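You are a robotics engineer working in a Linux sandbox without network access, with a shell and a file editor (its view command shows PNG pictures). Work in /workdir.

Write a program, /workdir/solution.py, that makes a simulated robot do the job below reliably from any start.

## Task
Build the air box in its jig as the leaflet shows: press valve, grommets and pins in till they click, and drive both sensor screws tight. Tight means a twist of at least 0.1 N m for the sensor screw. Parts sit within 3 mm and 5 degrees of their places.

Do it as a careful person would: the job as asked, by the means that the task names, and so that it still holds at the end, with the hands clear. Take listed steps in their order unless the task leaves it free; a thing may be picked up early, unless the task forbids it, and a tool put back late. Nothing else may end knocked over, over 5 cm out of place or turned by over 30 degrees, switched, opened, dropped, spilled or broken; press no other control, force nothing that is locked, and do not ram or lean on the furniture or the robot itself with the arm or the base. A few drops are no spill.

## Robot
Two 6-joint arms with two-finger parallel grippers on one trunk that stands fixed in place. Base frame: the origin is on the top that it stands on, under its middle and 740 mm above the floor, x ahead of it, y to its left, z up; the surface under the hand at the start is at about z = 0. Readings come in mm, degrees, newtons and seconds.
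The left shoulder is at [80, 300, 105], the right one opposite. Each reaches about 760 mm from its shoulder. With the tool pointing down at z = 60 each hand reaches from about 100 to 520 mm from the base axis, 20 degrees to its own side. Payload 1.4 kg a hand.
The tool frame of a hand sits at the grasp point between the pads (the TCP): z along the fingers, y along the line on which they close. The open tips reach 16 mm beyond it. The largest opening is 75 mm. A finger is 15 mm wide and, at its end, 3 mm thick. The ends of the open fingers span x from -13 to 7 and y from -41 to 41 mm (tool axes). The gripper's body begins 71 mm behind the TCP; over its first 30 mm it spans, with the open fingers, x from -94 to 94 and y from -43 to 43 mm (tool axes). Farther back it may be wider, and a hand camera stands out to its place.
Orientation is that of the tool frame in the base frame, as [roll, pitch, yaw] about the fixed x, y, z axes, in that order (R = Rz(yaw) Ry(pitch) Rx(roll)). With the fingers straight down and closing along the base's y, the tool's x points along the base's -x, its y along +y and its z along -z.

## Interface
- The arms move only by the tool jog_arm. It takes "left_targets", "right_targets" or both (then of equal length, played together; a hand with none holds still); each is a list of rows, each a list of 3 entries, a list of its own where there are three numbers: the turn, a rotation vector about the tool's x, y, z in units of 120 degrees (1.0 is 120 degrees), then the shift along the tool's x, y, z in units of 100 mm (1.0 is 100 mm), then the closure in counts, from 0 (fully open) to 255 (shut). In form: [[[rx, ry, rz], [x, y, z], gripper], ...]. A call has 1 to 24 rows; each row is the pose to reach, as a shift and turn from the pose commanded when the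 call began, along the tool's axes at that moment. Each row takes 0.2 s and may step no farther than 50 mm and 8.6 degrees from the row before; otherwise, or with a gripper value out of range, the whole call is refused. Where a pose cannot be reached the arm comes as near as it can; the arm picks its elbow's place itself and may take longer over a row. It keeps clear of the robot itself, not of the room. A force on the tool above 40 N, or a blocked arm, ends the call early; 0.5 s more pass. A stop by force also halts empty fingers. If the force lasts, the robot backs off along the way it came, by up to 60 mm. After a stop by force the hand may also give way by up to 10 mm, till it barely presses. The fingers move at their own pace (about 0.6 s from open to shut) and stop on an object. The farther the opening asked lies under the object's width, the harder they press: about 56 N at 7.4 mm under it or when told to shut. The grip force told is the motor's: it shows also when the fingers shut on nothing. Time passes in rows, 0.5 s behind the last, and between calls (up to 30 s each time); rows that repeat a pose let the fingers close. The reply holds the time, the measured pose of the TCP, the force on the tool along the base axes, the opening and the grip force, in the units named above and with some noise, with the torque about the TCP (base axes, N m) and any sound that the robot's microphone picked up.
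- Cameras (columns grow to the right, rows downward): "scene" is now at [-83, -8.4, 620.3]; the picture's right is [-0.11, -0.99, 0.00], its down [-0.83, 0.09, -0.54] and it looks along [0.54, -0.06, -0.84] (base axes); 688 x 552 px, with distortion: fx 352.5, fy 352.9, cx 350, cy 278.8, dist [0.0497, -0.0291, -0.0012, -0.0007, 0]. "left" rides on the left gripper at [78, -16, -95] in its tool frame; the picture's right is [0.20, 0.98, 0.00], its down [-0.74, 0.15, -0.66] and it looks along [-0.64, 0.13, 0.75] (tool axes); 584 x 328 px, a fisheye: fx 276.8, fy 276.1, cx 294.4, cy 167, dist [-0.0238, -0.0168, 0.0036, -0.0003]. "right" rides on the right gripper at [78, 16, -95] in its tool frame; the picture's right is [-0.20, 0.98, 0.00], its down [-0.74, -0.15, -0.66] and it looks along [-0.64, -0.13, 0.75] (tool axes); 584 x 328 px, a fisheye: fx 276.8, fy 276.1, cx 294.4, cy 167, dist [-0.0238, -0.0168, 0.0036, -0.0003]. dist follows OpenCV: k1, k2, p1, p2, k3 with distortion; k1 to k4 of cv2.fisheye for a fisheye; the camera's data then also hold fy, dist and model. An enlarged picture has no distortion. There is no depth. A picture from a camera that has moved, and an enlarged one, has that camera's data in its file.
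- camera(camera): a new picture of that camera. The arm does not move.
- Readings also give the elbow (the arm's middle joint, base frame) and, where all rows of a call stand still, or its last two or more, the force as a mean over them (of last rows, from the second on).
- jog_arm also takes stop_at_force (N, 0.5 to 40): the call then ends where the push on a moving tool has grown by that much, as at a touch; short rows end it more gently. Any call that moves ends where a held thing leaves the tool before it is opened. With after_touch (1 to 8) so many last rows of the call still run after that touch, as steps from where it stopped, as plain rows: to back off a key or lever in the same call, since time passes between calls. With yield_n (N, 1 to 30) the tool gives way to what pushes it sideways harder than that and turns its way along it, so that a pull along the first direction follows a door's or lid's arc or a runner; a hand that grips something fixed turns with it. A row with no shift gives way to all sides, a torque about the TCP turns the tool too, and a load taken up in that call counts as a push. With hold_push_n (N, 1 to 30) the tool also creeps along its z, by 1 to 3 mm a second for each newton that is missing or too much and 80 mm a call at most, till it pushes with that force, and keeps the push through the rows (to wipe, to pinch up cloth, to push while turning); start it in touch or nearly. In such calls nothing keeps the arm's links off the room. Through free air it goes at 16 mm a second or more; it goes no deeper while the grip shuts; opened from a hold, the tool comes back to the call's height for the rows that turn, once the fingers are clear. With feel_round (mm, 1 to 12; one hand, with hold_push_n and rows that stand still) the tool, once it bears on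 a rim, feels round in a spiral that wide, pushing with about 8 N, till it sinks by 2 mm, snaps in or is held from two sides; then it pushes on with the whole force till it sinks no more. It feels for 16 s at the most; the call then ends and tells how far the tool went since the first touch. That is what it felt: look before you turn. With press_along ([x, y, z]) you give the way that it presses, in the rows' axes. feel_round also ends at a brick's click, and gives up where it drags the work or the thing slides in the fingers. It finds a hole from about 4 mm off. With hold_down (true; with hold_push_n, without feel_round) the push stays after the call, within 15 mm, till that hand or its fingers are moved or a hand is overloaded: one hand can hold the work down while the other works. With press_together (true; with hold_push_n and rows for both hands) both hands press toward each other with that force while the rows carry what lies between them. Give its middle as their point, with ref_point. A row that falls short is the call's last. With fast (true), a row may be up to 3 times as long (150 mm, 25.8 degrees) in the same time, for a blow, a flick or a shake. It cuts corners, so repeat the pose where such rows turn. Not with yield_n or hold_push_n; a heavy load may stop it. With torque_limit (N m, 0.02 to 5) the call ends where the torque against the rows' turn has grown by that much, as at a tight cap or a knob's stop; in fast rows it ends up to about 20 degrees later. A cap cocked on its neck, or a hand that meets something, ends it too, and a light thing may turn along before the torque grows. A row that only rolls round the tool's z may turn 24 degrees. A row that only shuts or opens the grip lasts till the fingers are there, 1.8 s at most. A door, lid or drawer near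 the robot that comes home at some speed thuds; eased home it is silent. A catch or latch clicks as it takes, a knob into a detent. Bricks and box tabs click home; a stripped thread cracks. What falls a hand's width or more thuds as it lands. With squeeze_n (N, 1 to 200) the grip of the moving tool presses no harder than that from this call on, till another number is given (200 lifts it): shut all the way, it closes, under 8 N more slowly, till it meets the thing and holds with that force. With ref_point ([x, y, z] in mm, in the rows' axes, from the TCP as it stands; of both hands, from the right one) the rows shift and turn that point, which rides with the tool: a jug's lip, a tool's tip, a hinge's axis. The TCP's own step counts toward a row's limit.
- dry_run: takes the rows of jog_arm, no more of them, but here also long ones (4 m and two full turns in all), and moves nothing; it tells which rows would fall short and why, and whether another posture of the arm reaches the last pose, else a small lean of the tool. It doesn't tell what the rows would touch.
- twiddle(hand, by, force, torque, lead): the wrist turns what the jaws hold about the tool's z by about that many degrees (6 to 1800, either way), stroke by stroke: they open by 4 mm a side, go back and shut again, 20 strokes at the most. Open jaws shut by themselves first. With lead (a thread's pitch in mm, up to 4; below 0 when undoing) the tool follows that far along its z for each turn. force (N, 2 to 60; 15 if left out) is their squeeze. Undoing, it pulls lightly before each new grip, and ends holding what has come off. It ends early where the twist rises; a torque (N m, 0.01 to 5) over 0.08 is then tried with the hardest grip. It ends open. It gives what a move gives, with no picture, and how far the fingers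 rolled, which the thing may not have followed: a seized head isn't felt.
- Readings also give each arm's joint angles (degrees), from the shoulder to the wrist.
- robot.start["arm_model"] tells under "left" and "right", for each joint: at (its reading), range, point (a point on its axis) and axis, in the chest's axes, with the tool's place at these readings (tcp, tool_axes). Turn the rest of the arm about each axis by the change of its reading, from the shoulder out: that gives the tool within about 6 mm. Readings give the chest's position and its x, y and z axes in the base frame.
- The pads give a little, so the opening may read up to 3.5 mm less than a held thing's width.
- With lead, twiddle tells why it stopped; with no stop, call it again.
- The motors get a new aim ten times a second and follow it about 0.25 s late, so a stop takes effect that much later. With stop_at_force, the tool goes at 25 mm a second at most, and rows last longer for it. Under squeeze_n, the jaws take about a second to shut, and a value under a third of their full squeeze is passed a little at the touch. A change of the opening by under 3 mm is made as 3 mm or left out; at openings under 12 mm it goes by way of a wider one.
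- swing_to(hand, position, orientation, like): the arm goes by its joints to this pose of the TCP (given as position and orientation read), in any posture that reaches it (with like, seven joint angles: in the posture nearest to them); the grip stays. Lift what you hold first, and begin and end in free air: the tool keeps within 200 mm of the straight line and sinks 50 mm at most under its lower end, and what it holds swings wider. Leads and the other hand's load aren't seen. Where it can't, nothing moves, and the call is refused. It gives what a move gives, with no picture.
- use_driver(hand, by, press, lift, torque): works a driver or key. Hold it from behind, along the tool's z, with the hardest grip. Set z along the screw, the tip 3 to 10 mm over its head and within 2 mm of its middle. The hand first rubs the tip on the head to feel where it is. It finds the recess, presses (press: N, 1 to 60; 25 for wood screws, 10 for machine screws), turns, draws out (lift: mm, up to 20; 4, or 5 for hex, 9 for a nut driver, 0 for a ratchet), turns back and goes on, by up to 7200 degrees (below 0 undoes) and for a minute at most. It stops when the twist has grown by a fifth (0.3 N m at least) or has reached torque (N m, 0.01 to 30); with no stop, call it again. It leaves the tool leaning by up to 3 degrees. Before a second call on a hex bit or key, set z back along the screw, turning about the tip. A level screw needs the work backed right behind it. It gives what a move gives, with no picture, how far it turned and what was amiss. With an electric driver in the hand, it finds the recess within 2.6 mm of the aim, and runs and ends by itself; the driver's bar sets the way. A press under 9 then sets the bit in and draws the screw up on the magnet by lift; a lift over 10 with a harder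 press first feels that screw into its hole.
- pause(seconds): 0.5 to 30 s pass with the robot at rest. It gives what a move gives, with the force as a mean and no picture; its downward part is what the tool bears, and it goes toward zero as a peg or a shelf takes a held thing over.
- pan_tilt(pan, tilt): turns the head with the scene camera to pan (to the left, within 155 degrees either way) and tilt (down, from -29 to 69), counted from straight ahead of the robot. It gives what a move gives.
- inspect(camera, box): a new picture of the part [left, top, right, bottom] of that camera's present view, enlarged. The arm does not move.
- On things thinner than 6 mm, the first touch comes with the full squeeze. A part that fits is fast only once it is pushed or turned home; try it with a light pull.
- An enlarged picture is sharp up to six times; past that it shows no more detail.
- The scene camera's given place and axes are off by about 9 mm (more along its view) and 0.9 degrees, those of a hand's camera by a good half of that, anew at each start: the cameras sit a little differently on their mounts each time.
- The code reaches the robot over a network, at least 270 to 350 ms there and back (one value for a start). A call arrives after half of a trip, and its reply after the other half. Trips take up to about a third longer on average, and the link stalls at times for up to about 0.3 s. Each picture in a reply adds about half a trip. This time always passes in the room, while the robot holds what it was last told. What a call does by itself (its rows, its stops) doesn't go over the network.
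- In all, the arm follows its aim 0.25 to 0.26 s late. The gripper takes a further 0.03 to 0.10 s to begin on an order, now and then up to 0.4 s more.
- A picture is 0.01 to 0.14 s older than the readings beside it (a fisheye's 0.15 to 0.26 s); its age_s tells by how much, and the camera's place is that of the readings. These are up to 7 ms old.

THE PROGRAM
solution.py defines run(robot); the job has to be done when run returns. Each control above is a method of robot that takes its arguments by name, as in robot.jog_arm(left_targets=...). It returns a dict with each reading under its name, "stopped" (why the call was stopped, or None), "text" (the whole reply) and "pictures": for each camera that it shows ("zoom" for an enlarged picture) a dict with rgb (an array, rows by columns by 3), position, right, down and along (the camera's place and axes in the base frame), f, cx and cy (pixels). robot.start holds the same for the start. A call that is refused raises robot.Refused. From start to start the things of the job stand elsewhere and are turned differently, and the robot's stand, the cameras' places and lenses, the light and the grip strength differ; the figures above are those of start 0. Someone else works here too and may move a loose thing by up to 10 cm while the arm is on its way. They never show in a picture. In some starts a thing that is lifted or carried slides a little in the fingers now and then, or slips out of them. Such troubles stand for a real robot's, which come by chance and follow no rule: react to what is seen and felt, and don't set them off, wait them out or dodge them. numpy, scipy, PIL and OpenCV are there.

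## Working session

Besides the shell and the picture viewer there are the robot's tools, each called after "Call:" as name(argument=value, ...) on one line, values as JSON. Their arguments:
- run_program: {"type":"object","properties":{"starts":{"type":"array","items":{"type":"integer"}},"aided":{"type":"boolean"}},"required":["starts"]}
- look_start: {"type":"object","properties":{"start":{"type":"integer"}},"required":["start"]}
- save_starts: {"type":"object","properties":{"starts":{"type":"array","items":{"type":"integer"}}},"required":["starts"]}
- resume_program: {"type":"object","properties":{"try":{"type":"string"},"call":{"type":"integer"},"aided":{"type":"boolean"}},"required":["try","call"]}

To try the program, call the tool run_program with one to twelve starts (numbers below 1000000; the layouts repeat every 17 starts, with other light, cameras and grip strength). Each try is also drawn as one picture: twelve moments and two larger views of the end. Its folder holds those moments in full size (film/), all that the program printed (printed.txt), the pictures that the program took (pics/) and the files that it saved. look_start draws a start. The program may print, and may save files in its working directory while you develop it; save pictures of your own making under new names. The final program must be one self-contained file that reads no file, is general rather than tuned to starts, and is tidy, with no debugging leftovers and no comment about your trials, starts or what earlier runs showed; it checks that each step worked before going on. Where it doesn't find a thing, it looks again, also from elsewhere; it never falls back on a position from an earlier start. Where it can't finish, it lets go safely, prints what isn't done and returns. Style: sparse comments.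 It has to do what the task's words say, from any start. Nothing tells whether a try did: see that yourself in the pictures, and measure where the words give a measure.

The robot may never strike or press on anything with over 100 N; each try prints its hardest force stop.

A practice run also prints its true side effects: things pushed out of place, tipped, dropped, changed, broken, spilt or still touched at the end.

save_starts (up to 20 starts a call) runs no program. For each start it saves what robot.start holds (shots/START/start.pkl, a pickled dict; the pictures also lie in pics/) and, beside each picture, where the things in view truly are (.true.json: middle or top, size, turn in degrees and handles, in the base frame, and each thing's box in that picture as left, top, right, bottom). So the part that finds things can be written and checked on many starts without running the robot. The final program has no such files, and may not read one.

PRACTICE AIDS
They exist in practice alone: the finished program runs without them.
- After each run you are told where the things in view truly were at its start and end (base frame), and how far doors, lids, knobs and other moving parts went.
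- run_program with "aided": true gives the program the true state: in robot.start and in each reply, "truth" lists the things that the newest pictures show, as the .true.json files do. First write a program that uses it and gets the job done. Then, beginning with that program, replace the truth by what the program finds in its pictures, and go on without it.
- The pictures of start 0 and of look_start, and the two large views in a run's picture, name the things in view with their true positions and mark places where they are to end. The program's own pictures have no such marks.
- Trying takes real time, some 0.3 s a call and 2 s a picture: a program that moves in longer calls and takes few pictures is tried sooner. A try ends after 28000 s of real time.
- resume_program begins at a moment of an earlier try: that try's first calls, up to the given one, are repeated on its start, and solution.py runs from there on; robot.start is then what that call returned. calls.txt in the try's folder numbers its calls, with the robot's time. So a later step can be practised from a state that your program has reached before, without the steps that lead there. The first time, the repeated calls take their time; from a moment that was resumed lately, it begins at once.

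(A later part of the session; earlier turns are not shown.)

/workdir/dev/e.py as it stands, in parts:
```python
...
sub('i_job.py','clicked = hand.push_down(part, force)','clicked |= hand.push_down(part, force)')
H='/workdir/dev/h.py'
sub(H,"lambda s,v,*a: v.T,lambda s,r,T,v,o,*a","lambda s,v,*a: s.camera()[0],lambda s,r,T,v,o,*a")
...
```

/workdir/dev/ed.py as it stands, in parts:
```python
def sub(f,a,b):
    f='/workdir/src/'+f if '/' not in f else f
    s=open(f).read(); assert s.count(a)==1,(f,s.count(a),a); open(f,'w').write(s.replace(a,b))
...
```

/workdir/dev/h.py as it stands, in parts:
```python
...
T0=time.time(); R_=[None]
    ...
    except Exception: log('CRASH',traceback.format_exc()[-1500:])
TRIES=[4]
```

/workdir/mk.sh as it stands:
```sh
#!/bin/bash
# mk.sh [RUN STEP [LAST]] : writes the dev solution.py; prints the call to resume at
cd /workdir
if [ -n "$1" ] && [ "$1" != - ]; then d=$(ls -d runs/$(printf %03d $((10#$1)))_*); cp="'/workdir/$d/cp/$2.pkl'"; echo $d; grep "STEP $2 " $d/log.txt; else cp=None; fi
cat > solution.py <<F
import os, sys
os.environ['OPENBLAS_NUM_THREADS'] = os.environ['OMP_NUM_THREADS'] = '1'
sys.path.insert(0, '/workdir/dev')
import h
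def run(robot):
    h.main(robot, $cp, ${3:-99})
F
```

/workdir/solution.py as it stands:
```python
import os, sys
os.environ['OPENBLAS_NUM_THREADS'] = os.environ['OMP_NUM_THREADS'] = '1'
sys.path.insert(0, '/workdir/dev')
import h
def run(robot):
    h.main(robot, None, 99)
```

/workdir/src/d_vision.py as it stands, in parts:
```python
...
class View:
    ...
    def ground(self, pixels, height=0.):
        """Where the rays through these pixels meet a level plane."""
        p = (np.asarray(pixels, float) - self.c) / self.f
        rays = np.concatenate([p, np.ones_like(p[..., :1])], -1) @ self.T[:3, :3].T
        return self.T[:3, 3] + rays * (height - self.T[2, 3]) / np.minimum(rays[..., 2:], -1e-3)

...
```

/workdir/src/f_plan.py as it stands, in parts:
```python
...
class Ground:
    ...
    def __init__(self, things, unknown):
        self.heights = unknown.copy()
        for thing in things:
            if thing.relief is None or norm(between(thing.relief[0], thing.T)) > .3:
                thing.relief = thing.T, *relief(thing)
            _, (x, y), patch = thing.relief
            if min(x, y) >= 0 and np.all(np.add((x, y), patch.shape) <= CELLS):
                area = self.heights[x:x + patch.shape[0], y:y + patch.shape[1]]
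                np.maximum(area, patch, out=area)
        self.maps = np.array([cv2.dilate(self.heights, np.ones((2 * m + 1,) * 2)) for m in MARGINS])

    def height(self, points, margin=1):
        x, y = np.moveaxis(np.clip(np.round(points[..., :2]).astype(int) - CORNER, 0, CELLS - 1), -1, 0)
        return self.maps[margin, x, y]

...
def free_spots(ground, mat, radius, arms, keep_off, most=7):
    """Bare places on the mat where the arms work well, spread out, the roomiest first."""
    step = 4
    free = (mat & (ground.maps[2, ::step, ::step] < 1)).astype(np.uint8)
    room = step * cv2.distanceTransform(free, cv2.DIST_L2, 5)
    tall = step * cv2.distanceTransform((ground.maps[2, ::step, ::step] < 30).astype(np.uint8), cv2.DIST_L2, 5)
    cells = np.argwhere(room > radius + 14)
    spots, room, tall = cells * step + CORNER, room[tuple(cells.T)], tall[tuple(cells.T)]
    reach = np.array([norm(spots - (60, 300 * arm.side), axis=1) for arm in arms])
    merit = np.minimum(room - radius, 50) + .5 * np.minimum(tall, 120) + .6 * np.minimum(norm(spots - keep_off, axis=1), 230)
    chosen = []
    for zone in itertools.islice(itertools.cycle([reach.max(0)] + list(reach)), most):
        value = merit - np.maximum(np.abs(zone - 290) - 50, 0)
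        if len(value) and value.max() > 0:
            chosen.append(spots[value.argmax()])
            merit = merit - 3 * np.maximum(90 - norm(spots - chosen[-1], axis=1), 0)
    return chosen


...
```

```bash
cd /workdir && cat src/g_find.py; cat dev/f1.py | head -40
```

```text
# ---------------------------------------------------------------- what is on the bench

MAT = np.array([-.38, -.15, 0], np.float32)
# Ranges of red and of blue against green, and of brightness against the mat, all on a log scale.
GREY = (-.14, .14), (-.14, .14)
COLOURS = dict(
    **dict.fromkeys(PLATES, (*GREY, (.15, 9))), housing=(*GREY, (-9, -.6)), cover=(*GREY, (-.6, .05)),
    filter=((.1, 9), (-9, -.2)), sensor=((-9, -.12), (.12, 9)), grommet=((.42, 9), (-.55, .1)),
    valve=((-9, -.5), (-9, -.36)), pin=((-.15, .42), (-9, -.6)), screw=GREY, mat=((-.62, -.17), (-.33, 0)))
SPOTS = np.stack(np.meshgrid(*[np.arange(2, n, 4.) + c for n, c in zip(CELLS, CORNER)], [0.], indexing='ij'), -1)[:, :, 0]


def tints(view):
    levels = np.log(cv2.blur(view.rgb, (3, 3)) + np.float32(4))
    return np.dstack([levels[..., 0] - levels[..., 1], levels[..., 2] - levels[..., 1], levels.mean(2)])


def grey_point(view, otherwise=(0, 0, 0)):
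    """What grey of the mat's brightness looks like in a picture that shows much of the mat."""
    tint = tints(view)
    green = (tint[..., 0] < -.17) & (tint[..., 1] > -.4) & (tint[..., 1] < .1) & (tint[..., 2] > 4.2)
    return np.median(tint[green], 0) - MAT if green.mean() > .03 else np.array(otherwise)


def coloured(view, kind, grey):
    tint = tints(view) - grey
    return np.all([(tint[..., k] > low) & (tint[..., k] < high) for k, (low, high) in enumerate(COLOURS[kind])], 0)


def widened(mask, pixels):
    return cv2.dilate(mask.astype(np.uint8), np.ones((2 * round(pixels) + 1,) * 2)) > 0


def marked(view, kind, grey, others):
    """The pixels that look like a kind of small part. Bare metal also has to show edges that nothing known accounts for."""
    mask = coloured(view, kind, grey)
    if kind == 'screw':
        scale, known = view.scale(view.ground(view.size / 2)), np.zeros_like(mask)
        for thing in others:
            u, v = view.project(apply(thing.T, view.visible(thing, others, 5000)[0])).round().astype(int).T
            known[v, u] = True
        mask &= widened((view.edge_distances().min(0) == 0) & ~widened(known, 1.6 * scale), 1.5 * scale)
    return mask


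def from_above(view, mask, height=0.):
    """A mask of the picture laid on the spots of the bench."""
    return cv2.remap(mask.astype(np.uint8), view.project(SPOTS + height * UP).astype(np.float32), None, cv2.INTER_NEAREST)


def peaks(values, radius, least):
    values = values.astype(np.float32)
    while values.max() > least:
        row, column = np.unravel_index(values.argmax(), values.shape)
        yield row, column
        cv2.circle(values, (int(column), int(row)), math.ceil(radius), 0, -1)


def doubt(kind):
    """How far a thing that was found by a coarse search may be off."""
    return spread((8, 8, 8, .7, .7, 2) if kind in PLATES else (4, 4, 1.5, .4, .4, 2) if kind in LARGE else (3, 3, .6, 2.5, 2.5, 8))


class Head:
    """The scene camera."""

    def __init__(self, robot):
        self.robot, self.lens = robot, robot.start['pictures']['scene']
        self.size, self.mount, self.T = np.array(self.lens['rgb'].shape[1::-1]), pose(), None

    def picture(self, centre=None, radius=0.):
        low, high = 0 * self.size, self.size
        if centre is not None:
            p = apply(inv(self.T), centre)
            half = self.size / 2 * np.clip(2 * self.lens['f'] * radius * norm(p) / p[2] ** 2 / self.size[1], 1 / 6, 1)
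            middle = np.clip((self.lens['cx'], self.lens['cy']) + self.lens['f'] * p[:2] / p[2], half, self.size - half)
            low, high = middle - half, middle + half
        zoom = self.robot.inspect(camera='scene', box=np.r_[low, high].tolist())['pictures']['zoom']
        self.T = camera_pose(zoom) @ self.mount
        return View(zoom, self.T)


class Bench:
    """The things on the bench, and where it is bare or taken up by something else."""

    def __init__(self, robot):
        self.head = Head(robot)
        self.things = [Thing(SHAPES['pole'], pose(), 'pole')]
        self.things += [Thing(SHAPES['base'], pose((60, 300 * side, 0), rz(90 - 90 * side)), 'base') for side in (1, -1)]
        self.unknown, self.mat = np.zeros(CELLS, np.float32), np.zeros(SPOTS.shape[:2], bool)
        self.table, self.fitted, self.mistakes = self.mat, [], []

    def all(self, *kinds):
        return [t for t in self.things if t.kind in kinds]

    def one(self, kind):
        return self.all(kind)[0]

    def loose(self, *kinds):
        return [t for t in self.all(*kinds) if t not in self.fitted]

    def missing(self, kind):
        return COUNTS.get(kind, 1) - len(self.all(kind))

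    def ground(self, *without, extra=()):
        return Ground([t for t in [*self.things, *extra] if t not in without], self.unknown)

    def jostle(self):
        """The box has some play in the jig."""
        for part in set(self.fitted) & set(self.all(*LARGE)):
            part.cov = part.cov + spread((.7, .7, .1, .05, .05, .3))

    def on_table(self, point):
        row, column = np.clip((point[:2] - CORNER) // 4, 0, np.array(self.table.shape) - 1).astype(int)
        return self.table[row, column]

    def survey(self):
        """Checks the loose things from the head and looks for those that are missing."""
        wide = self.head.picture()
        grey = grey_point(wide)
        mat = from_above(wide, coloured(wide, 'mat', grey) & (tints(wide)[..., 2] > grey[2] - .7))
        self.find_table(mat)
        if not self.all(*PLATES):
            self.find_plates(wide, grey)
        for kinds in (LARGE, SMALL):
            for part in self.loose(*kinds):
                if not self.still_there(self.head.picture(part.middle, part.shape.radius + 15), part, grey):
                    self.things.remove(part)
            for kind in set(kinds) & set(LARGE):
                if self.missing(kind):
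                    self.find_large(wide, kind, grey)
        self.mat, self.unknown = (mat > 0) & self.table, 0 * self.unknown
        self.find_small(self.tiles(wide), self.head.picture, grey, skip=[
            p for p in self.mistakes if sum(norm(p - other) < 8 for other in self.mistakes) > 1])
        self.find_unknown(wide)

    def find_table(self, mat):
        _, labels, stats, _ = cv2.connectedComponentsWithStats(cv2.morphologyEx(mat, cv2.MORPH_OPEN, np.ones((7, 7))))
        cells = np.argwhere((stats[labels, cv2.CC_STAT_AREA] > 1500) & (labels > 0))[:, ::-1].astype(np.int32)
        if len(cells):
            self.table = self.table | (cv2.fillConvexPoly(0 * mat, cv2.convexHull(cells), 1) > 0)

    def find_unknown(self, wide):
        """Whatever else stands ahead on the bench counts as tall."""
        other = self.table & ~self.mat & (from_above(wide, ~widened(wide.covered(self.things), 2)) > 0) & (SPOTS[..., 0] > 300)
        other = cv2.morphologyEx(other.astype(np.uint8), cv2.MORPH_OPEN, np.ones((11, 11)))
        heights = np.minimum(16 * cv2.distanceTransform(other, cv2.DIST_L2, 3), 280)
        self.unknown = cv2.resize(heights, tuple(CELLS[::-1].tolist()))

    def find_plates(self, wide, grey):
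        """Finds the fixed plates, and from them and the arms' feet how the camera sits on the head."""
        given, wide.cov, bases = wide.T, spread((7, 7, 7, .8, .8, .8)), self.all('base')
        aim_view(wide, bases, self.things, 3.5, (-1, 0, 1))
        refine([(wide, base) for base in bases], [wide], self.things, (3, 2, 1.5, 1), [given])
        self.head.mount = inv(given) @ wide.T
        for kind in PLATES:
            self.find_large(wide, kind, grey)
        plates = self.all(*PLATES)
        if self.missing('jig'):
            self.things = [t for t in self.things if t not in plates]
            raise Setback('the jig is not in view')
        for plate in plates:
            plate.T = pose(wide.ground(wide.project(plate.T[:3, 3])), rz(heading(plate.T[:3, 0])))
            plate.cov = spread((8, 8, .02, .01, .01, 2))
        refine([(wide, t) for t in plates + bases], [wide] + plates, self.things, means=[given] + [t.T for t in plates])
        self.head.mount = inv(given) @ wide.T
        pairs = [(self.head.picture(t.middle, t.shape.radius + 10), t) for t in plates + bases]
        views = [wide] + [view for view, _ in pairs]
        refine(pairs, [views] + plates, self.things, means=[given] + [t.T for t in plates])
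        self.head.mount = inv(given) @ wide.T
        for plate in plates:
            plate.cov = spread((1.2, 1.2, .3, .1, .1, .3))

    def find_large(self, wide, kind, grey):
        shape, ground, results = SHAPES[kind], self.ground(), []
        mask = from_above(wide, coloured(wide, kind, grey) & ~wide.covered(self.all(*PLATES, *LARGE) if kind in PLATES else []),
                          shape.middle[2])
        density = cv2.blur(np.float32(mask * self.table * (SPOTS[..., 0] > 120) * (SPOTS[..., 0] < 680)), (27, 27))
        for cell in itertools.islice(peaks(density, 24, .25), 6):
            thing = Thing(shape, kind=kind)
            thing.cov, found = doubt(kind), []
            for level in {0, min(12, ground.height(SPOTS[cell]))}:
                thing.T = shifted(RESTS[kind][0], SPOTS[cell] + level * UP)
                found += search(wide, thing, self.things, 45, range(0, 360, 5), 4)
            results.append((fit_best(wide, thing, self.things, best_of(found, 6)), thing))
        for _, thing in sorted(results, key=lambda r: -r[0])[:2]:
            view = self.head.picture(thing.middle, shape.radius + 15)
            flipped = thing.T @ pose(R=rz(180))
            found = [c for thing.T in (thing.T, flipped) for c in search(view, thing, self.things, 14, (-3, 0, 3), 2)]
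            support = fit_best(view, thing, self.things, best_of(found, 4))
            if support > .5:
                thing.cov = spread((1.5, 1.5, .8, .3, .3, .7))
                return self.things.append(thing)

    def still_there(self, view, part, grey):
        support, count = view.support(part, self.things, 3)
        if count < 30:
            return True
        before, cov, part.cov = part.T, part.cov, doubt(part.kind)
        support = fit_best(view, part, self.things, best_of(search(view, part, self.things, 5), 1))
        part.cov = cov
        if norm(between(before, part.T)) < 3:
            part.T = before
        return support > .5 and (part.kind in LARGE or self.colour_share(view, part, grey, self.things) > .3)

    def tiles(self, wide):
        """Enlarged pictures that cover the part of the bench within reach."""
        spots = SPOTS[self.table][::7]
        spots = spots[(norm(np.abs(spots[:, :2]) - (60, 300), axis=1) < 620) & (spots[:, 0] > 20) & (spots[:, 0] < 660)]
        spots = spots[wide.inside(wide.project(spots), 20)]
        while len(spots) > 40:
            pixels = wide.project(spots)
            inside = np.all(np.abs(pixels[:, None] - pixels[::5]) < self.head.size / 7.5, 2)
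            centre = spots[::5][inside.sum(0).argmax()]
            p = apply(inv(wide.T), centre)
            view = self.head.picture(centre, self.head.size[1] / 6 / wide.scale(centre) * p[2] / norm(p))
            spots = spots[~view.inside(view.project(spots), 25) & ~inside[:, inside.sum(0).argmax()]]
            yield view

    def find_small(self, views, closer, grey, fingers=(), skip=()):
        """Looks for the missing small parts in these views; closer gives a view of one place."""
        views = list(views) if any(map(self.missing, SMALL)) else []
        ground = self.ground(*self.all(*SMALL))
        for kind in filter(self.missing, SMALL):
            others, radius = [*self.things, *fingers], SHAPES[kind].radius
            seeds = sorted((s for view in views for s in self.seeds(view, kind, grey, ground, others)), key=lambda s: -s[0])
            tried, found = [], []
            for _, point in seeds:
                if sum(s > (.62 if kind == 'screw' else .72) for s, _ in found) >= self.missing(kind) or len(tried) > 15:
                    break
                if all(norm(point - p) > .8 * radius for p in [*tried, *skip, *[t.middle for _, t in found]]):
                    tried.append(point)
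                    view = closer(point, radius + 25)
                    support, thing = self.match(view, kind, view.project(point), ground, others)
                    rivals = [f for f in found if thing.overlaps(f[1])]
                    if (support > max([.5] + [s for s, _ in rivals]) and not any(map(thing.overlaps, self.all(*SMALL)))
                            and self.colour_share(view, thing, grey, others) > .3):
                        found = [f for f in found if f not in rivals] + [(support, thing)]
            self.things += best_of(found, self.missing(kind))

    def seeds(self, view, kind, grey, ground, others):
        """Points where a part of this kind may lie, each with its promise."""
        shape, rest = SHAPES[kind], RESTS[kind][0]
        scale = view.scale(view.ground(view.size / 2))
        mask = np.float32(marked(view, kind, grey, others) & ~widened(view.covered(self.all(*SMALL, 'base', 'pole')), scale))
        if kind == 'screw':
            mask *= 1 - .5 * view.covered(self.all(*LARGE))
            known = coloured(view, 'mat', grey) | view.covered(self.all(*PLATES, *LARGE))
            mask *= cv2.blur(np.float32(known), (round(40 * scale),) * 2) > .75
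        size = shape.radius * scale
        near, far = (cv2.GaussianBlur(mask, (0, 0), k * size) for k in (.5, 1.3))
        for row, column in itertools.islice(peaks(near - 1.3 * far, size, .06), 25):
            place = self.lying_at(view, (column, row), rest, shape, ground)[0]
            thing = Thing(shape, shifted(rest, place))
            if self.on_table(place) and 10 < place[0] < 680 and place[2] < 170:
                score = search(view, thing, others, .5 * shape.radius, range(0, 360, 24))[0][0] if kind == 'screw' else 0
                yield score + (near - 1.3 * far)[row, column] - .012 * min(place[2], 25), thing.middle
        view.maps.clear()

    @staticmethod
    def lying_at(view, pixel, rest, shape, ground):
        """The places on which a resting thing shows at a pixel, the lowest first."""
        levels = np.arange(0, min(170, view.T[2, 3] - 60))
        places = np.array([view.ground(pixel, level + apply(rest, shape.middle)[2]) for level in levels])
        places[:, 2] = ground.height(places)
        gaps = levels - places[:, 2]
        borne = np.abs(gaps) < .8
        borne[1:] &= ~borne[:-1]
        borne &= levels >= levels[gaps < -8].max(initial=0) - 8
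        return places[borne][:3] if borne.any() else places[[np.abs(gaps).argmin()]]

    def match(self, view, kind, pixel, ground, others):
        """The likeliest pose of a small part that shows near a pixel, and how well the picture bears it out."""
        thing, results = Thing(SHAPES[kind], kind=kind), []
        thing.cov = doubt(kind)
        for reach in (.7, .35):
            starts = []
            for rest in RESTS[kind]:
                turns = [0] if kind in HEADS and abs(rest[2, 2]) > .95 else range(0, 360, 12)
                for place in self.lying_at(view, pixel, rest, thing.shape, ground):
                    thing.T = shifted(rest, place)
                    found = search(view, thing, others, reach * thing.shape.radius, turns, 3)
                    starts += [(score - .15 * k, T) for k, (score, T) in enumerate(found)]
            for T in best_of(starts, 10):
                support = fit_best(view, thing, others, [T])
                shown = len(view.visible(thing, others)[0]) / (len(view.visible(thing, border=-999)[0]) + 1)
                points = apply(thing.T, thing.shape.points)
                astray = abs(np.percentile(ground.height(points) - points[:, 2], 98)) > 3.5
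                results.append((support * min(1, .3 + shown) - .08 * astray - .002 * thing.middle[2], thing.T))
            support, thing.T = max(results, key=lambda r: r[0])
            pixel = view.project(thing.middle)
            if support < .35:
                break
        return support, thing

    @staticmethod
    def colour_share(view, thing, grey, others):
        points = apply(thing.T, .75 * view.visible(thing, others)[0] + .25 * thing.shape.middle)
        u, v = np.clip(view.project(points).round().astype(int), 0, view.size - 1).T
        return marked(view, thing.kind, grey, [t for t in others if t is not thing])[v, u].sum() / max(len(u), 20)
from fake import *
import time
def compare(b,n,truth):
    out=[]; used=set()
    for t in plates(n)[:3]+[x for x in map(from_truth,truth) if x]:
        c=[u for u in b.all(t.kind) if id(u) not in used]
        u=min(c,key=lambda u:norm(u.middle-t.middle)) if c else None
        if u is None or norm(u.middle-t.middle)>25: out.append(f'!!MISS {t.kind}{t.middle.round()}'); continue
        used.add(id(u)); d=norm(u.middle-t.middle); dt=angle(u.T[:3,2],UP)-angle(t.T[:3,2],UP)
        a=wrap(heading(u.T[:3,0])-heading(t.T[:3,0])) if t.kind not in HEADS else 0
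        if t.kind=='filter': a=wrap(2*a)/2
        out.append(f'{t.kind[:3]} {d:.1f}'+(f' tilt{dt:.0f}' if abs(dt)>5 else '')+(f' yaw{a:.0f}' if abs(a)>1.5 else '')+(f' z{(u.middle-t.middle)[2]:.0f}' if abs((u.middle-t.middle)[2])>2.5 else ''))
    out+=[f'!!EXTRA {u.kind}{u.middle.round()}' for u in b.things[3:] if id(u) not in used]
    return ', '.join(out)
if __name__=='__main__':
  for n in map(int,sys.argv[1:]):
    F=Fake(n); b=Bench(F); t0=time.time(); b.survey()
    print(n,f'{time.time()-t0:.0f}s',F.calls,compare(b,n,F.truth),flush=True)
    w=b.head.picture(); im=overlay(w,b.things,(),1,2)
    u=cv2.resize(b.unknown,b.mat.shape[::-1]); top=np.dstack([u*.9,b.mat*150+b.table*50,cv2.resize(b.ground().heights-b.unknown,b.mat.shape[::-1]).clip(0,80)*3]).astype('u1')[::-1,::-1]
    im[:350,:550]=top; cv2.imwrite(f'/tmp/f{n}.png',im[...,::-1])
```

```bash
cd /workdir && cat src/d_vision.py; grep -n "SEATS\|^TOPS\|^FLANGE\|Seat" -A3 src/c_models.py | head -40
```

```text
# ---------------------------------------------------------------- matching shapes in pictures

BINS = 8


def hidden(eye, points, things):
    out = np.zeros(len(points), bool)
    for thing in things:
        back = inv(thing.T)
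        out |= thing.shape.hides(apply(back, eye), apply(back, points))
    return out


class View:
    """An undistorted picture and the pose T of its camera."""

    def __init__(self, picture, T):
        self.rgb, self.T, self.cov = picture['rgb'], T, None
        self.f, self.c = picture['f'], np.array([picture['cx'], picture['cy']]) - .5
        self.size = np.array(self.rgb.shape[1::-1])
        self.tones = cv2.GaussianBlur(255 * (self.rgb.astype(np.float32) / 255) ** .7, (0, 0), .8)
        grain = np.abs(self.tones[:, 2:] - self.tones[:, :-2])[::4, ::4]
        self.noise = max(1., 1.5 * float(np.median(norm(grain, axis=2))))
        self.maps = {}

    def project(self, points):
        p = apply(inv(self.T), points)
        return self.f * p[..., :2] / np.maximum(p[..., 2:], 1e-3) + self.c

    def inside(self, pixels, border=3):
        return np.all((pixels > border) & (pixels < self.size - 1 - border), -1)

    def ground(self, pixels, height=0.):
        """Where the rays through these pixels meet a level plane."""
        p = (np.asarray(pixels, float) - self.c) / self.f
        rays = np.concatenate([p, np.ones_like(p[..., :1])], -1) @ self.T[:3, :3].T
        return self.T[:3, 3] + rays * (height - self.T[2, 3]) / np.minimum(rays[..., 2:], -1e-3)

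    def scale(self, point):
        """Pixels per mm at a point."""
        return self.f / max(apply(inv(self.T), point)[2], 1.)

    def covered(self, things):
        """The pixels that these things take up."""
        mask = np.zeros(self.rgb.shape[:2], np.uint8)
        for thing in things:
            for corners in thing.shape.solids:
                pixels = self.project(apply(thing.T, corners))
                if np.abs(pixels).max() < 2e4:
                    cv2.fillConvexPoly(mask, cv2.convexHull(pixels.round().astype(np.int32)), 1)
        return mask > 0

    def visible(self, thing, others=(), most=500, border=3):
        """The edge points of a thing that should show, and their tangents, in its own frame."""
        points, tangents = thing.shape.edges(apply(inv(thing.T), self.T[:3, 3]))
        world = apply(thing.T, points)
        keep = np.nonzero(self.inside(self.project(world), border))[0]
        if len(keep) > 2 * most:
            keep = keep[np.linspace(0, len(keep) - 1, 2 * most).astype(int)]
        keep = keep[~hidden(self.T[:3, 3], world[keep], [thing] + [o for o in others if o is not thing])]
        return points[keep], tangents[keep]

    def normals(self, points, tangents):
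        pixels = self.project(points)
        along = unit(self.project(points + .1 * tangents) - pixels)
        return pixels, along[..., ::-1] * [-1, 1]

    def nearest_edges(self, pixels, normals, sigma):
        """The offset along each normal to the likeliest edge of the picture, and its strength."""
        reach = int(2.5 * sigma + 3)
        steps = np.arange(-reach, reach + 1.)
        line = pixels[:, None] + normals[:, None] * steps[:, None]
        strips = [cv2.remap(self.tones, (line + k * normals[:, None, ::-1] * [1, -1]).astype(np.float32), None,
                            cv2.INTER_LINEAR, borderMode=cv2.BORDER_REPLICATE) for k in (-1.5, 0, 1.5)]
        mean = sum(strips) / 3
        slope = norm(mean[:, 2:] - mean[:, :-2], axis=2)
        skew = norm(strips[2] - strips[0], axis=2)[:, 2:-2]
        a, b, c = slope[:, :-2], slope[:, 1:-1], slope[:, 2:]
        offsets = steps[2:-2] + np.clip(.5 * (a - c) / np.minimum(a - 2 * b + c, -1e-6), -.5, .5)
        strength = np.clip(b - self.noise - .6 * skew, 0, None) * ((b >= a) & (b > c))
        strength /= strength + 3 * self.noise + 4
        best = np.argmax(strength * np.exp(-.5 * (offsets / sigma) ** 2), 1)
        rows = np.arange(len(pixels))
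        return offsets[rows, best], strength[rows, best]

    def edge_distances(self):
        """For each edge direction, how far each pixel is from such an edge."""
        if 0 not in self.maps:
            gx, gy = (cv2.Sobel(self.tones, cv2.CV_32F, *d, scale=.25) for d in ((1, 0), (0, 1)))
            xx, yy, xy = (np.sum(a * b, 2) for a, b in ((gx, gx), (gy, gy), (gx, gy)))
            size, turn = np.sqrt(xx + yy), .5 * np.arctan2(2 * xy, xx - yy)
            thin = cv2.Canny((8 * size * np.cos(turn)).astype(np.int16), (8 * size * np.sin(turn)).astype(np.int16),
                             8 * (2 * self.noise + 1), 8 * (3.5 * self.noise + 3), L2gradient=True) > 0
            close = [np.abs((turn / math.pi * BINS - k + BINS / 2) % BINS - BINS / 2) < .9 for k in range(BINS)]
            self.maps[0] = np.array([cv2.distanceTransform((~(thin & c)).astype(np.uint8), cv2.DIST_L2, 3)
                                     for c in close])
        return self.maps[0]

    def edge_maps(self, blur):
        if blur not in self.maps:
            near = np.exp(-.5 * np.minimum(self.edge_distances() / blur, 9) ** 2)
            clutter = np.array([cv2.blur(m, (int(8 * blur) + 9,) * 2) for m in near])
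            self.maps[blur] = near - .7 * clutter
        return self.maps[blur]

    def scores(self, points, tangents, shifts, blur, in_pixels=False):
        """How well these edges match after each of the shifts."""
        if len(points) < 8:
            return np.zeros(len(shifts))
        pixels, normals = self.normals(points, tangents)
        bins = np.round(np.arctan2(normals[:, 1], normals[:, 0]) / math.pi * BINS).astype(int) % BINS
        moved = pixels + shifts[:, None] if in_pixels else self.project(points + shifts[:, None])
        u, v = np.moveaxis(np.clip(np.round(moved), 0, self.size - 1).astype(int), -1, 0)
        seen = self.inside(moved, 1)
        return (self.edge_maps(blur)[bins, v, u] * seen).sum(1) / np.maximum(seen.sum(1), .6 * len(points))

    def support(self, thing, others=(), within=1.5):
        """The share of a thing's visible edges that the picture bears out, and how many points that is of."""
        points, tangents = self.visible(thing, others)
        if len(points) < 8:
            return 0., len(points)
        within = max(within, .45 * self.scale(thing.middle))
        offsets, strength = self.nearest_edges(
            *self.normals(apply(thing.T, points), tangents @ thing.T[:3, :3].T), within)
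        return float(np.mean(np.minimum(1, 2.5 * strength) * (np.abs(offsets) < within))), len(points)


def grid(reach, step):
    n = max(1, math.ceil(reach / step))
    g = np.array(list(itertools.product(np.arange(-n, n + 1) * step, repeat=2)), float)
    return g[norm(g, axis=1) <= reach + step / 2]


def edge_rows(view, thing, points, tangents, sigma):
    """Weighted residuals of a thing's edges, and how they change with a shift of each point."""
    world = apply(thing.T, points)
    pixels, normals = view.normals(world, tangents @ thing.T[:3, :3].T)
    offsets, strength = view.nearest_edges(pixels, normals, sigma)
    p = apply(inv(view.T), world)
    rate = np.c_[normals, -np.sum(normals * p[:, :2], 1) / p[:, 2]] * view.f / p[:, 2:] @ view.T[:3, :3].T
    gap = max(thing.shape.step * view.scale(world.mean(0)), 1.)
    weight = strength / (1 + (offsets / (.6 * sigma)) ** 2) ** 2 * min(1., gap / 12) / (.5 + .1 * sigma ** 2)
    return world, rate, offsets, weight


def refine(pairs, free, others=(), sigmas=(5, 3, 3, 1.5, 1.5, 1), means=None):
    """Moves the free views and things so that each (view, thing) pair agrees; gives the joint covariance.

    A list among the free ones holds views from the same camera pose.
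    """
    groups = [x if isinstance(x, list) else [x] for x in free]
    free = [group[0] for group in groups]
    start = means or [x.T for x in free]
    prior = np.zeros((6 * len(free),) * 2)
    for k, x in enumerate(free):
        prior[6 * k:6 * k + 6, 6 * k:6 * k + 6] = np.linalg.inv(x.cov + 1e-8 * np.eye(6))
    H = prior
    for n, sigma in enumerate(sigmas):
        if n in (0, len(sigmas) // 2):
            edges = [view.visible(thing, others) for view, thing in pairs]
        H, g = prior.copy(), prior @ np.concatenate([between(x.T, T) for x, T in zip(free, start)])
        for (view, thing), (points, tangents) in zip(pairs, edges):
            if len(points) < 5:
                continue
            world, rate, offsets, weight = edge_rows(view, thing, points, tangents, sigma)
            J = np.zeros((len(points), len(H)))
            for k, x in enumerate(free):
                sign = (thing in groups[k]) - (view in groups[k])
                if sign:
                    J[:, 6 * k:6 * k + 6] = sign * np.c_[rate, np.cross(world - x.T[:3, 3], rate) * DEG]
            H += J.T @ (J * weight[:, None])
            g += J.T @ (weight * offsets)
        for group, d in zip(groups, np.linalg.solve(H, g).reshape(-1, 6)):
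            for x in group:
                x.T = nudged(x.T, d)
    return np.linalg.inv(H)


def search(view, thing, others, reach, turns=(0,), keep=1, frame=None):
    """The best matching poses of a thing, as (score, pose), among shifts in a frame's plane and turns about its z.

    Without a frame, the shifts are level and the turns are about the thing's middle.
    """
    start, found = thing.T, []
    frame = pose(thing.middle) if frame is None else frame
    scale = view.scale(thing.middle)
    step = max(2.5 / scale, reach / 10)
    shifts = grid(reach, step) @ frame[:3, :2].T
    for turn in turns:
        thing.T = frame @ pose(R=rz(turn)) @ inv(frame) @ start
        points, tangents = view.visible(thing, others, 150, -int(reach * scale))
        scores = view.scores(apply(thing.T, points), tangents @ thing.T[:3, :3].T, shifts, max(2, round(.7 * step * scale)))
        scores -= .02 * norm(shifts, axis=1) / reach
        found.append((scores.max(), shifted(thing.T, shifts[scores.argmax()])))
    thing.T = start
    return sorted(found, key=lambda c: -c[0])[:keep]


def best_of(found, count):
    return [x for _, x in sorted(found, key=lambda c: -c[0])[:count]]


def aim_view(view, things, others, reach, rolls=(0,)):
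    """Turns a view's camera so that known things fall on their edges; reach is in degrees."""
    pixels = reach * DEG * view.f
    step = max(3., pixels / 14)
    shifts, start, found = grid(pixels, step), view.T, []
    parts = [(t, *view.visible(t, others, 250, -int(pixels))) for t in things]
    points = np.vstack([apply(t.T, p) for t, p, _ in parts])
    tangents = np.vstack([u @ t.T[:3, :3].T for t, _, u in parts])
    if len(points) < 20:
        return 0.
    stride = 1 + len(points) // 400
    centre = np.r_[(view.size / 2 - view.c) / view.f, 1]
    for roll in rolls:
        view.T = start @ pose(R=rot(unit(centre) * roll))
        scores = view.scores(points[::stride], tangents[::stride], shifts, max(2, round(.7 * step)), True)
        moved = centre + np.r_[shifts[scores.argmax()] / view.f, 0]
        found.append((scores.max(), view.T @ pose(R=turn_onto(moved, centre))))
    score, view.T = max(found, key=lambda c: c[0])
    return score


def fit_best(view, thing, others, starts, bias=0.):
    """Refines a thing from each of these poses and keeps the one that the picture bears out best.

    With a bias, a pose that lies far from the first one has to be that much better for each mm or degree.
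    """
    results = []
    for thing.T in starts:
        refine([(view, thing)], [thing], others, (3, 3, 2, 1.5, 1.5, 1))
        results.append((*view.support(thing, others), thing.T))
    enough = max(count for _, count, _ in results) / 2 + 1
    results = [(support * min(1, count / enough), T) for support, count, T in results]
    support, thing.T = max(results, key=lambda r: r[0] - bias * min(10, norm(between(starts[0], r[1]))))
    return support


def scattered(T, cov, count):
    rng = np.random.default_rng(0)
    return [T] + [nudged(T, d) for d in rng.multivariate_normal(np.zeros(6), cov, count)]
14:TOPS = dict(housing=(0, 0, 4.4), filter=(0, 0, 57), cover=(-6, 0, 65), sensor=(0, 0, 23.7), grommet=(0, 0, 11.5),
15-            valve=(0, 0, 11), pin=(0, 0, 13), screw=(0, 0, 4.1))
16:FLANGE = 68.4
17-
18-# The leaflet's steps: where a part ends on its host, how deep it goes in, from how high it comes, and the push in N.
19:Seat = namedtuple('Seat', 'kind host at depth lift push')
20:SEATS = [Seat('housing', 'jig', (0, 0, 12), 16, 28, 0),
21:         Seat('valve', 'housing', (*BOSS, 12), 7.2, 20, 30),
22:         *[Seat('grommet', 'housing', (*ear, 55), 11, 23, 30) for ear in EARS],
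23:         Seat('filter', 'housing', (0, 0, 25.5), 30, 52, 0),
24:         Seat('cover', 'housing', (0, 0, 63), 7, 24, 0),
25:         *[Seat('pin', 'cover', (*lug, 13), 16, 26, 30) for lug in LUGS],
26:         Seat('sensor', 'cover', (*SOCKET, 65), 23.7, 32, 10),
27:         *[Seat('screw', 'cover', (*hole, 75.4), 7, 13, 0) for hole in SCREW_HOLES]]
28-BORES = {'grommet': 10.3, 'valve': 7.3, 'pin': 4.3, 'sensor': 7.3, 'screw': 2.7}
29-
30-
```

```bash
cd /workdir/dev && python mem.py 20 2>&1 | tail -30; MALLOC_ARENA_MAX=1 MALLOC_MMAP_THRESHOLD_=1000000 python mem.py 20 2>&1 | tail -4
```

```text
base 124
ground 246 293
find_large 188 293
ground 247 294
find_large 188 294
ground 247 294
find_large 188 294
find_plates 192 294
ground 247 294
find_large 188 294
ground 247 294
find_large 188 294
ground 247 294
find_large 188 294
ground 299 440
find_small 258 440
find_unknown 259 440
247
ground 268 412
find_small 160 412
find_unknown 161 412
134
```

```bash
cd /workdir/dev && cat ed.py && python - <<'E'
from ed import *
sub('d_vision','''        self.tones = cv2.GaussianBlur(255 * (self.rgb.astype(np.float32) / 255) ** .7, (0, 0), .8)
        grain = np.abs(self.tones[:, 2:] - self.tones[:, :-2])[::4, ::4]
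        self.noise = max(1., 1.5 * float(np.median(norm(grain, axis=2))))
        self.maps = {}
''','''        self.maps = {}
        grain = np.abs(self.tones[:, 2:] - self.tones[:, :-2])[::4, ::4]
        self.noise = max(1., 1.5 * float(np.median(norm(grain, axis=2))))

    @property
    def tones(self):
        if 'tones' not in self.maps:
            self.maps['tones'] = cv2.GaussianBlur(255 * (self.rgb.astype(np.float32) / 255) ** .7, (0, 0), .8)
        return self.maps['tones']
''')
sub('g_find','''            yield view
''','''            view.maps.clear()
            yield view
''')
sub('f_plan','''        self.heights = unknown.copy()''','''        heights = unknown.copy()''')
sub('f_plan','''area = self.heights[x''','''area = heights[x''')
sub('f_plan','''        self.maps = np.array([cv2.dilate(self.heights, np.ones((2 * m + 1,) * 2)) for m in MARGINS])''',
'''        heights = np.int16(10 * heights + .5)
        self.tenths = np.array([cv2.dilate(heights, np.ones((2 * m + 1,) * 2)) for m in MARGINS])''')
sub('f_plan','return self.maps[margin, x, y]','return self.tenths[margin, x, y] / 10')
sub('f_plan','''    free = (mat & (ground.maps[2, ::step, ::step] < 1)).astype(np.uint8)
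    room = step * cv2.distanceTransform(free, cv2.DIST_L2, 5)
    tall = step * cv2.distanceTransform((ground.maps[2, ::step, ::step] < 30).astype(np.uint8), cv2.DIST_L2, 5)
''','''    heights = ground.tenths[2, ::step, ::step] / 10
    room, tall = (step * cv2.distanceTransform(np.uint8(free), cv2.DIST_L2, 5) for free in (mat & (heights < 1), heights < 30))
''')
E
sed -i 's/b.ground().heights/np.float32(b.ground().tenths[0]\/10)/' f1.py; grep -n "\.heights\|\.maps\[" ../src/*.py | grep -v d_vision; python mem.py 20 | tail -4; python p1.py 0 4
```

```text
def sub(f,a,b):
    f='/workdir/src/'+f if '/' not in f else f
    s=open(f).read(); assert s.count(a)==1,(f,s.count(a),a); open(f,'w').write(s.replace(a,b))
def cut(f,a,b,new):
    """replace from a up to (not including) b"""
    f='/workdir/src/'+f if '/' not in f else f
    s=open(f).read(); i=s.index(a); j=s.index(b,i+1) if b else len(s); open(f,'w').write(s[:i]+new+s[j:])
../src/f_plan.py:158:        self.heights = unknown.copy()
../src/f_plan.py:164:                area = self.heights[x:x + patch.shape[0], y:y + patch.shape[1]]
../src/f_plan.py:166:        self.maps = np.array([cv2.dilate(self.heights, np.ones((2 * m + 1,) * 2)) for m in MARGINS])
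../src/f_plan.py:170:        return self.maps[margin, x, y]
../src/f_plan.py:308:    free = (mat & (ground.maps[2, ::step, ::step] < 1)).astype(np.uint8)
../src/f_plan.py:310:    tall = step * cv2.distanceTransform((ground.maps[2, ::step, ::step] < 30).astype(np.uint8), cv2.DIST_L2, 5)
ground 298 440
find_small 303 440
find_unknown 304 440
292
0 22s mvval | mvpin | gro 18 l140@[396,356] l60 | pin 23 r90@[149,29] l60 | pin 25 l90@[147,29] r60 | scr 16 r65@[148,23] l60
4 34s mvgro | mvscr | mvscr | cov 17 r38@[144,164] r15 | pin 21 r115@[55,-591] r45 | pin 13 l80 | pin 26 l55@[98,-76] r55 | scr 13 r35Traceback (most recent call last):
  File "<stdin>", line 2, in <module>
  File "/workdir/dev/ed.py", line 3, in sub
    s=open(f).read(); assert s.count(a)==1,(f,s.count(a),a); open(f,'w').write(s.replace(a,b))
      ~~~~^^^
FileNotFoundError: [Errno 2] No such file or directory: '/workdir/src/d_vision'
```

```bash
cd /workdir/dev && sed -i "s|f='/workdir/src/'+f if '/' not in f else f|f='/workdir/src/'+f.replace('.py','')+'.py' if '/' not in f else f|" ed.py && python - <<'E'
from ed import *
sub('d_vision','''        self.tones = cv2.GaussianBlur(255 * (self.rgb.astype(np.float32) / 255) ** .7, (0, 0), .8)
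        grain = np.abs(self.tones[:, 2:] - self.tones[:, :-2])[::4, ::4]
        self.noise = max(1., 1.5 * float(np.median(norm(grain, axis=2))))
        self.maps = {}
''','''        self.maps = {}
        grain = np.abs(self.tones[:, 2:] - self.tones[:, :-2])[::4, ::4]
        self.noise = max(1., 1.5 * float(np.median(norm(grain, axis=2))))

    @property
    def tones(self):
        if 'tones' not in self.maps:
            self.maps['tones'] = cv2.GaussianBlur(255 * (self.rgb.astype(np.float32) / 255) ** .7, (0, 0), .8)
        return self.maps['tones']
''')
sub('g_find','''            yield view
''','''            view.maps.clear()
            yield view
''')
sub('f_plan','''        self.heights = unknown.copy()''','''        heights = unknown.copy()''')
sub('f_plan','''area = self.heights[x''','''area = heights[x''')
sub('f_plan','''        self.maps = np.array([cv2.dilate(self.heights, np.ones((2 * m + 1,) * 2)) for m in MARGINS])''',
'''        heights = np.int16(10 * heights + .5)
        self.tenths = np.array([cv2.dilate(heights, np.ones((2 * m + 1,) * 2)) for m in MARGINS])''')
sub('f_plan','return self.maps[margin, x, y]','return self.tenths[margin, x, y] / 10')
sub('f_plan','''    free = (mat & (ground.maps[2, ::step, ::step] < 1)).astype(np.uint8)
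    room = step * cv2.distanceTransform(free, cv2.DIST_L2, 5)
    tall = step * cv2.distanceTransform((ground.maps[2, ::step, ::step] < 30).astype(np.uint8), cv2.DIST_L2, 5)
''','''    heights = ground.tenths[2, ::step, ::step] / 10
    room, tall = (step * cv2.distanceTransform(np.uint8(free), cv2.DIST_L2, 5) for free in (mat & (heights < 1), heights < 30))
''')
E
grep -n "\.heights\|\.maps\[" ../src/*.py | grep -v d_vision; python mem.py 20 | tail -4; python p1.py 0
```

```text
ground 253 440
find_small 224 440
find_unknown 225 440
213
0 21s mvval | mvpin | gro 18 l140@[396,356] l60 | pin 23 r90@[149,29] l60 | pin 25 l90@[147,29] r60 | scr 16 r65@[148,23] l60
```

```bash
cd /workdir/dev && python - <<'E'
from ed import *
sub('/workdir/dev/h.py','''            s.n+=1
''','''            s.n+=1
            if time.time()-T0>LIMIT[0]: raise TimeoutError('time cap')
''')
sub('/workdir/dev/h.py','TRIES=[4]','TRIES=[3]; LIMIT=[5400]')
E
cd .. && ./mk.sh && cd dev && python -c "import h"
```

```text
(no output)
```

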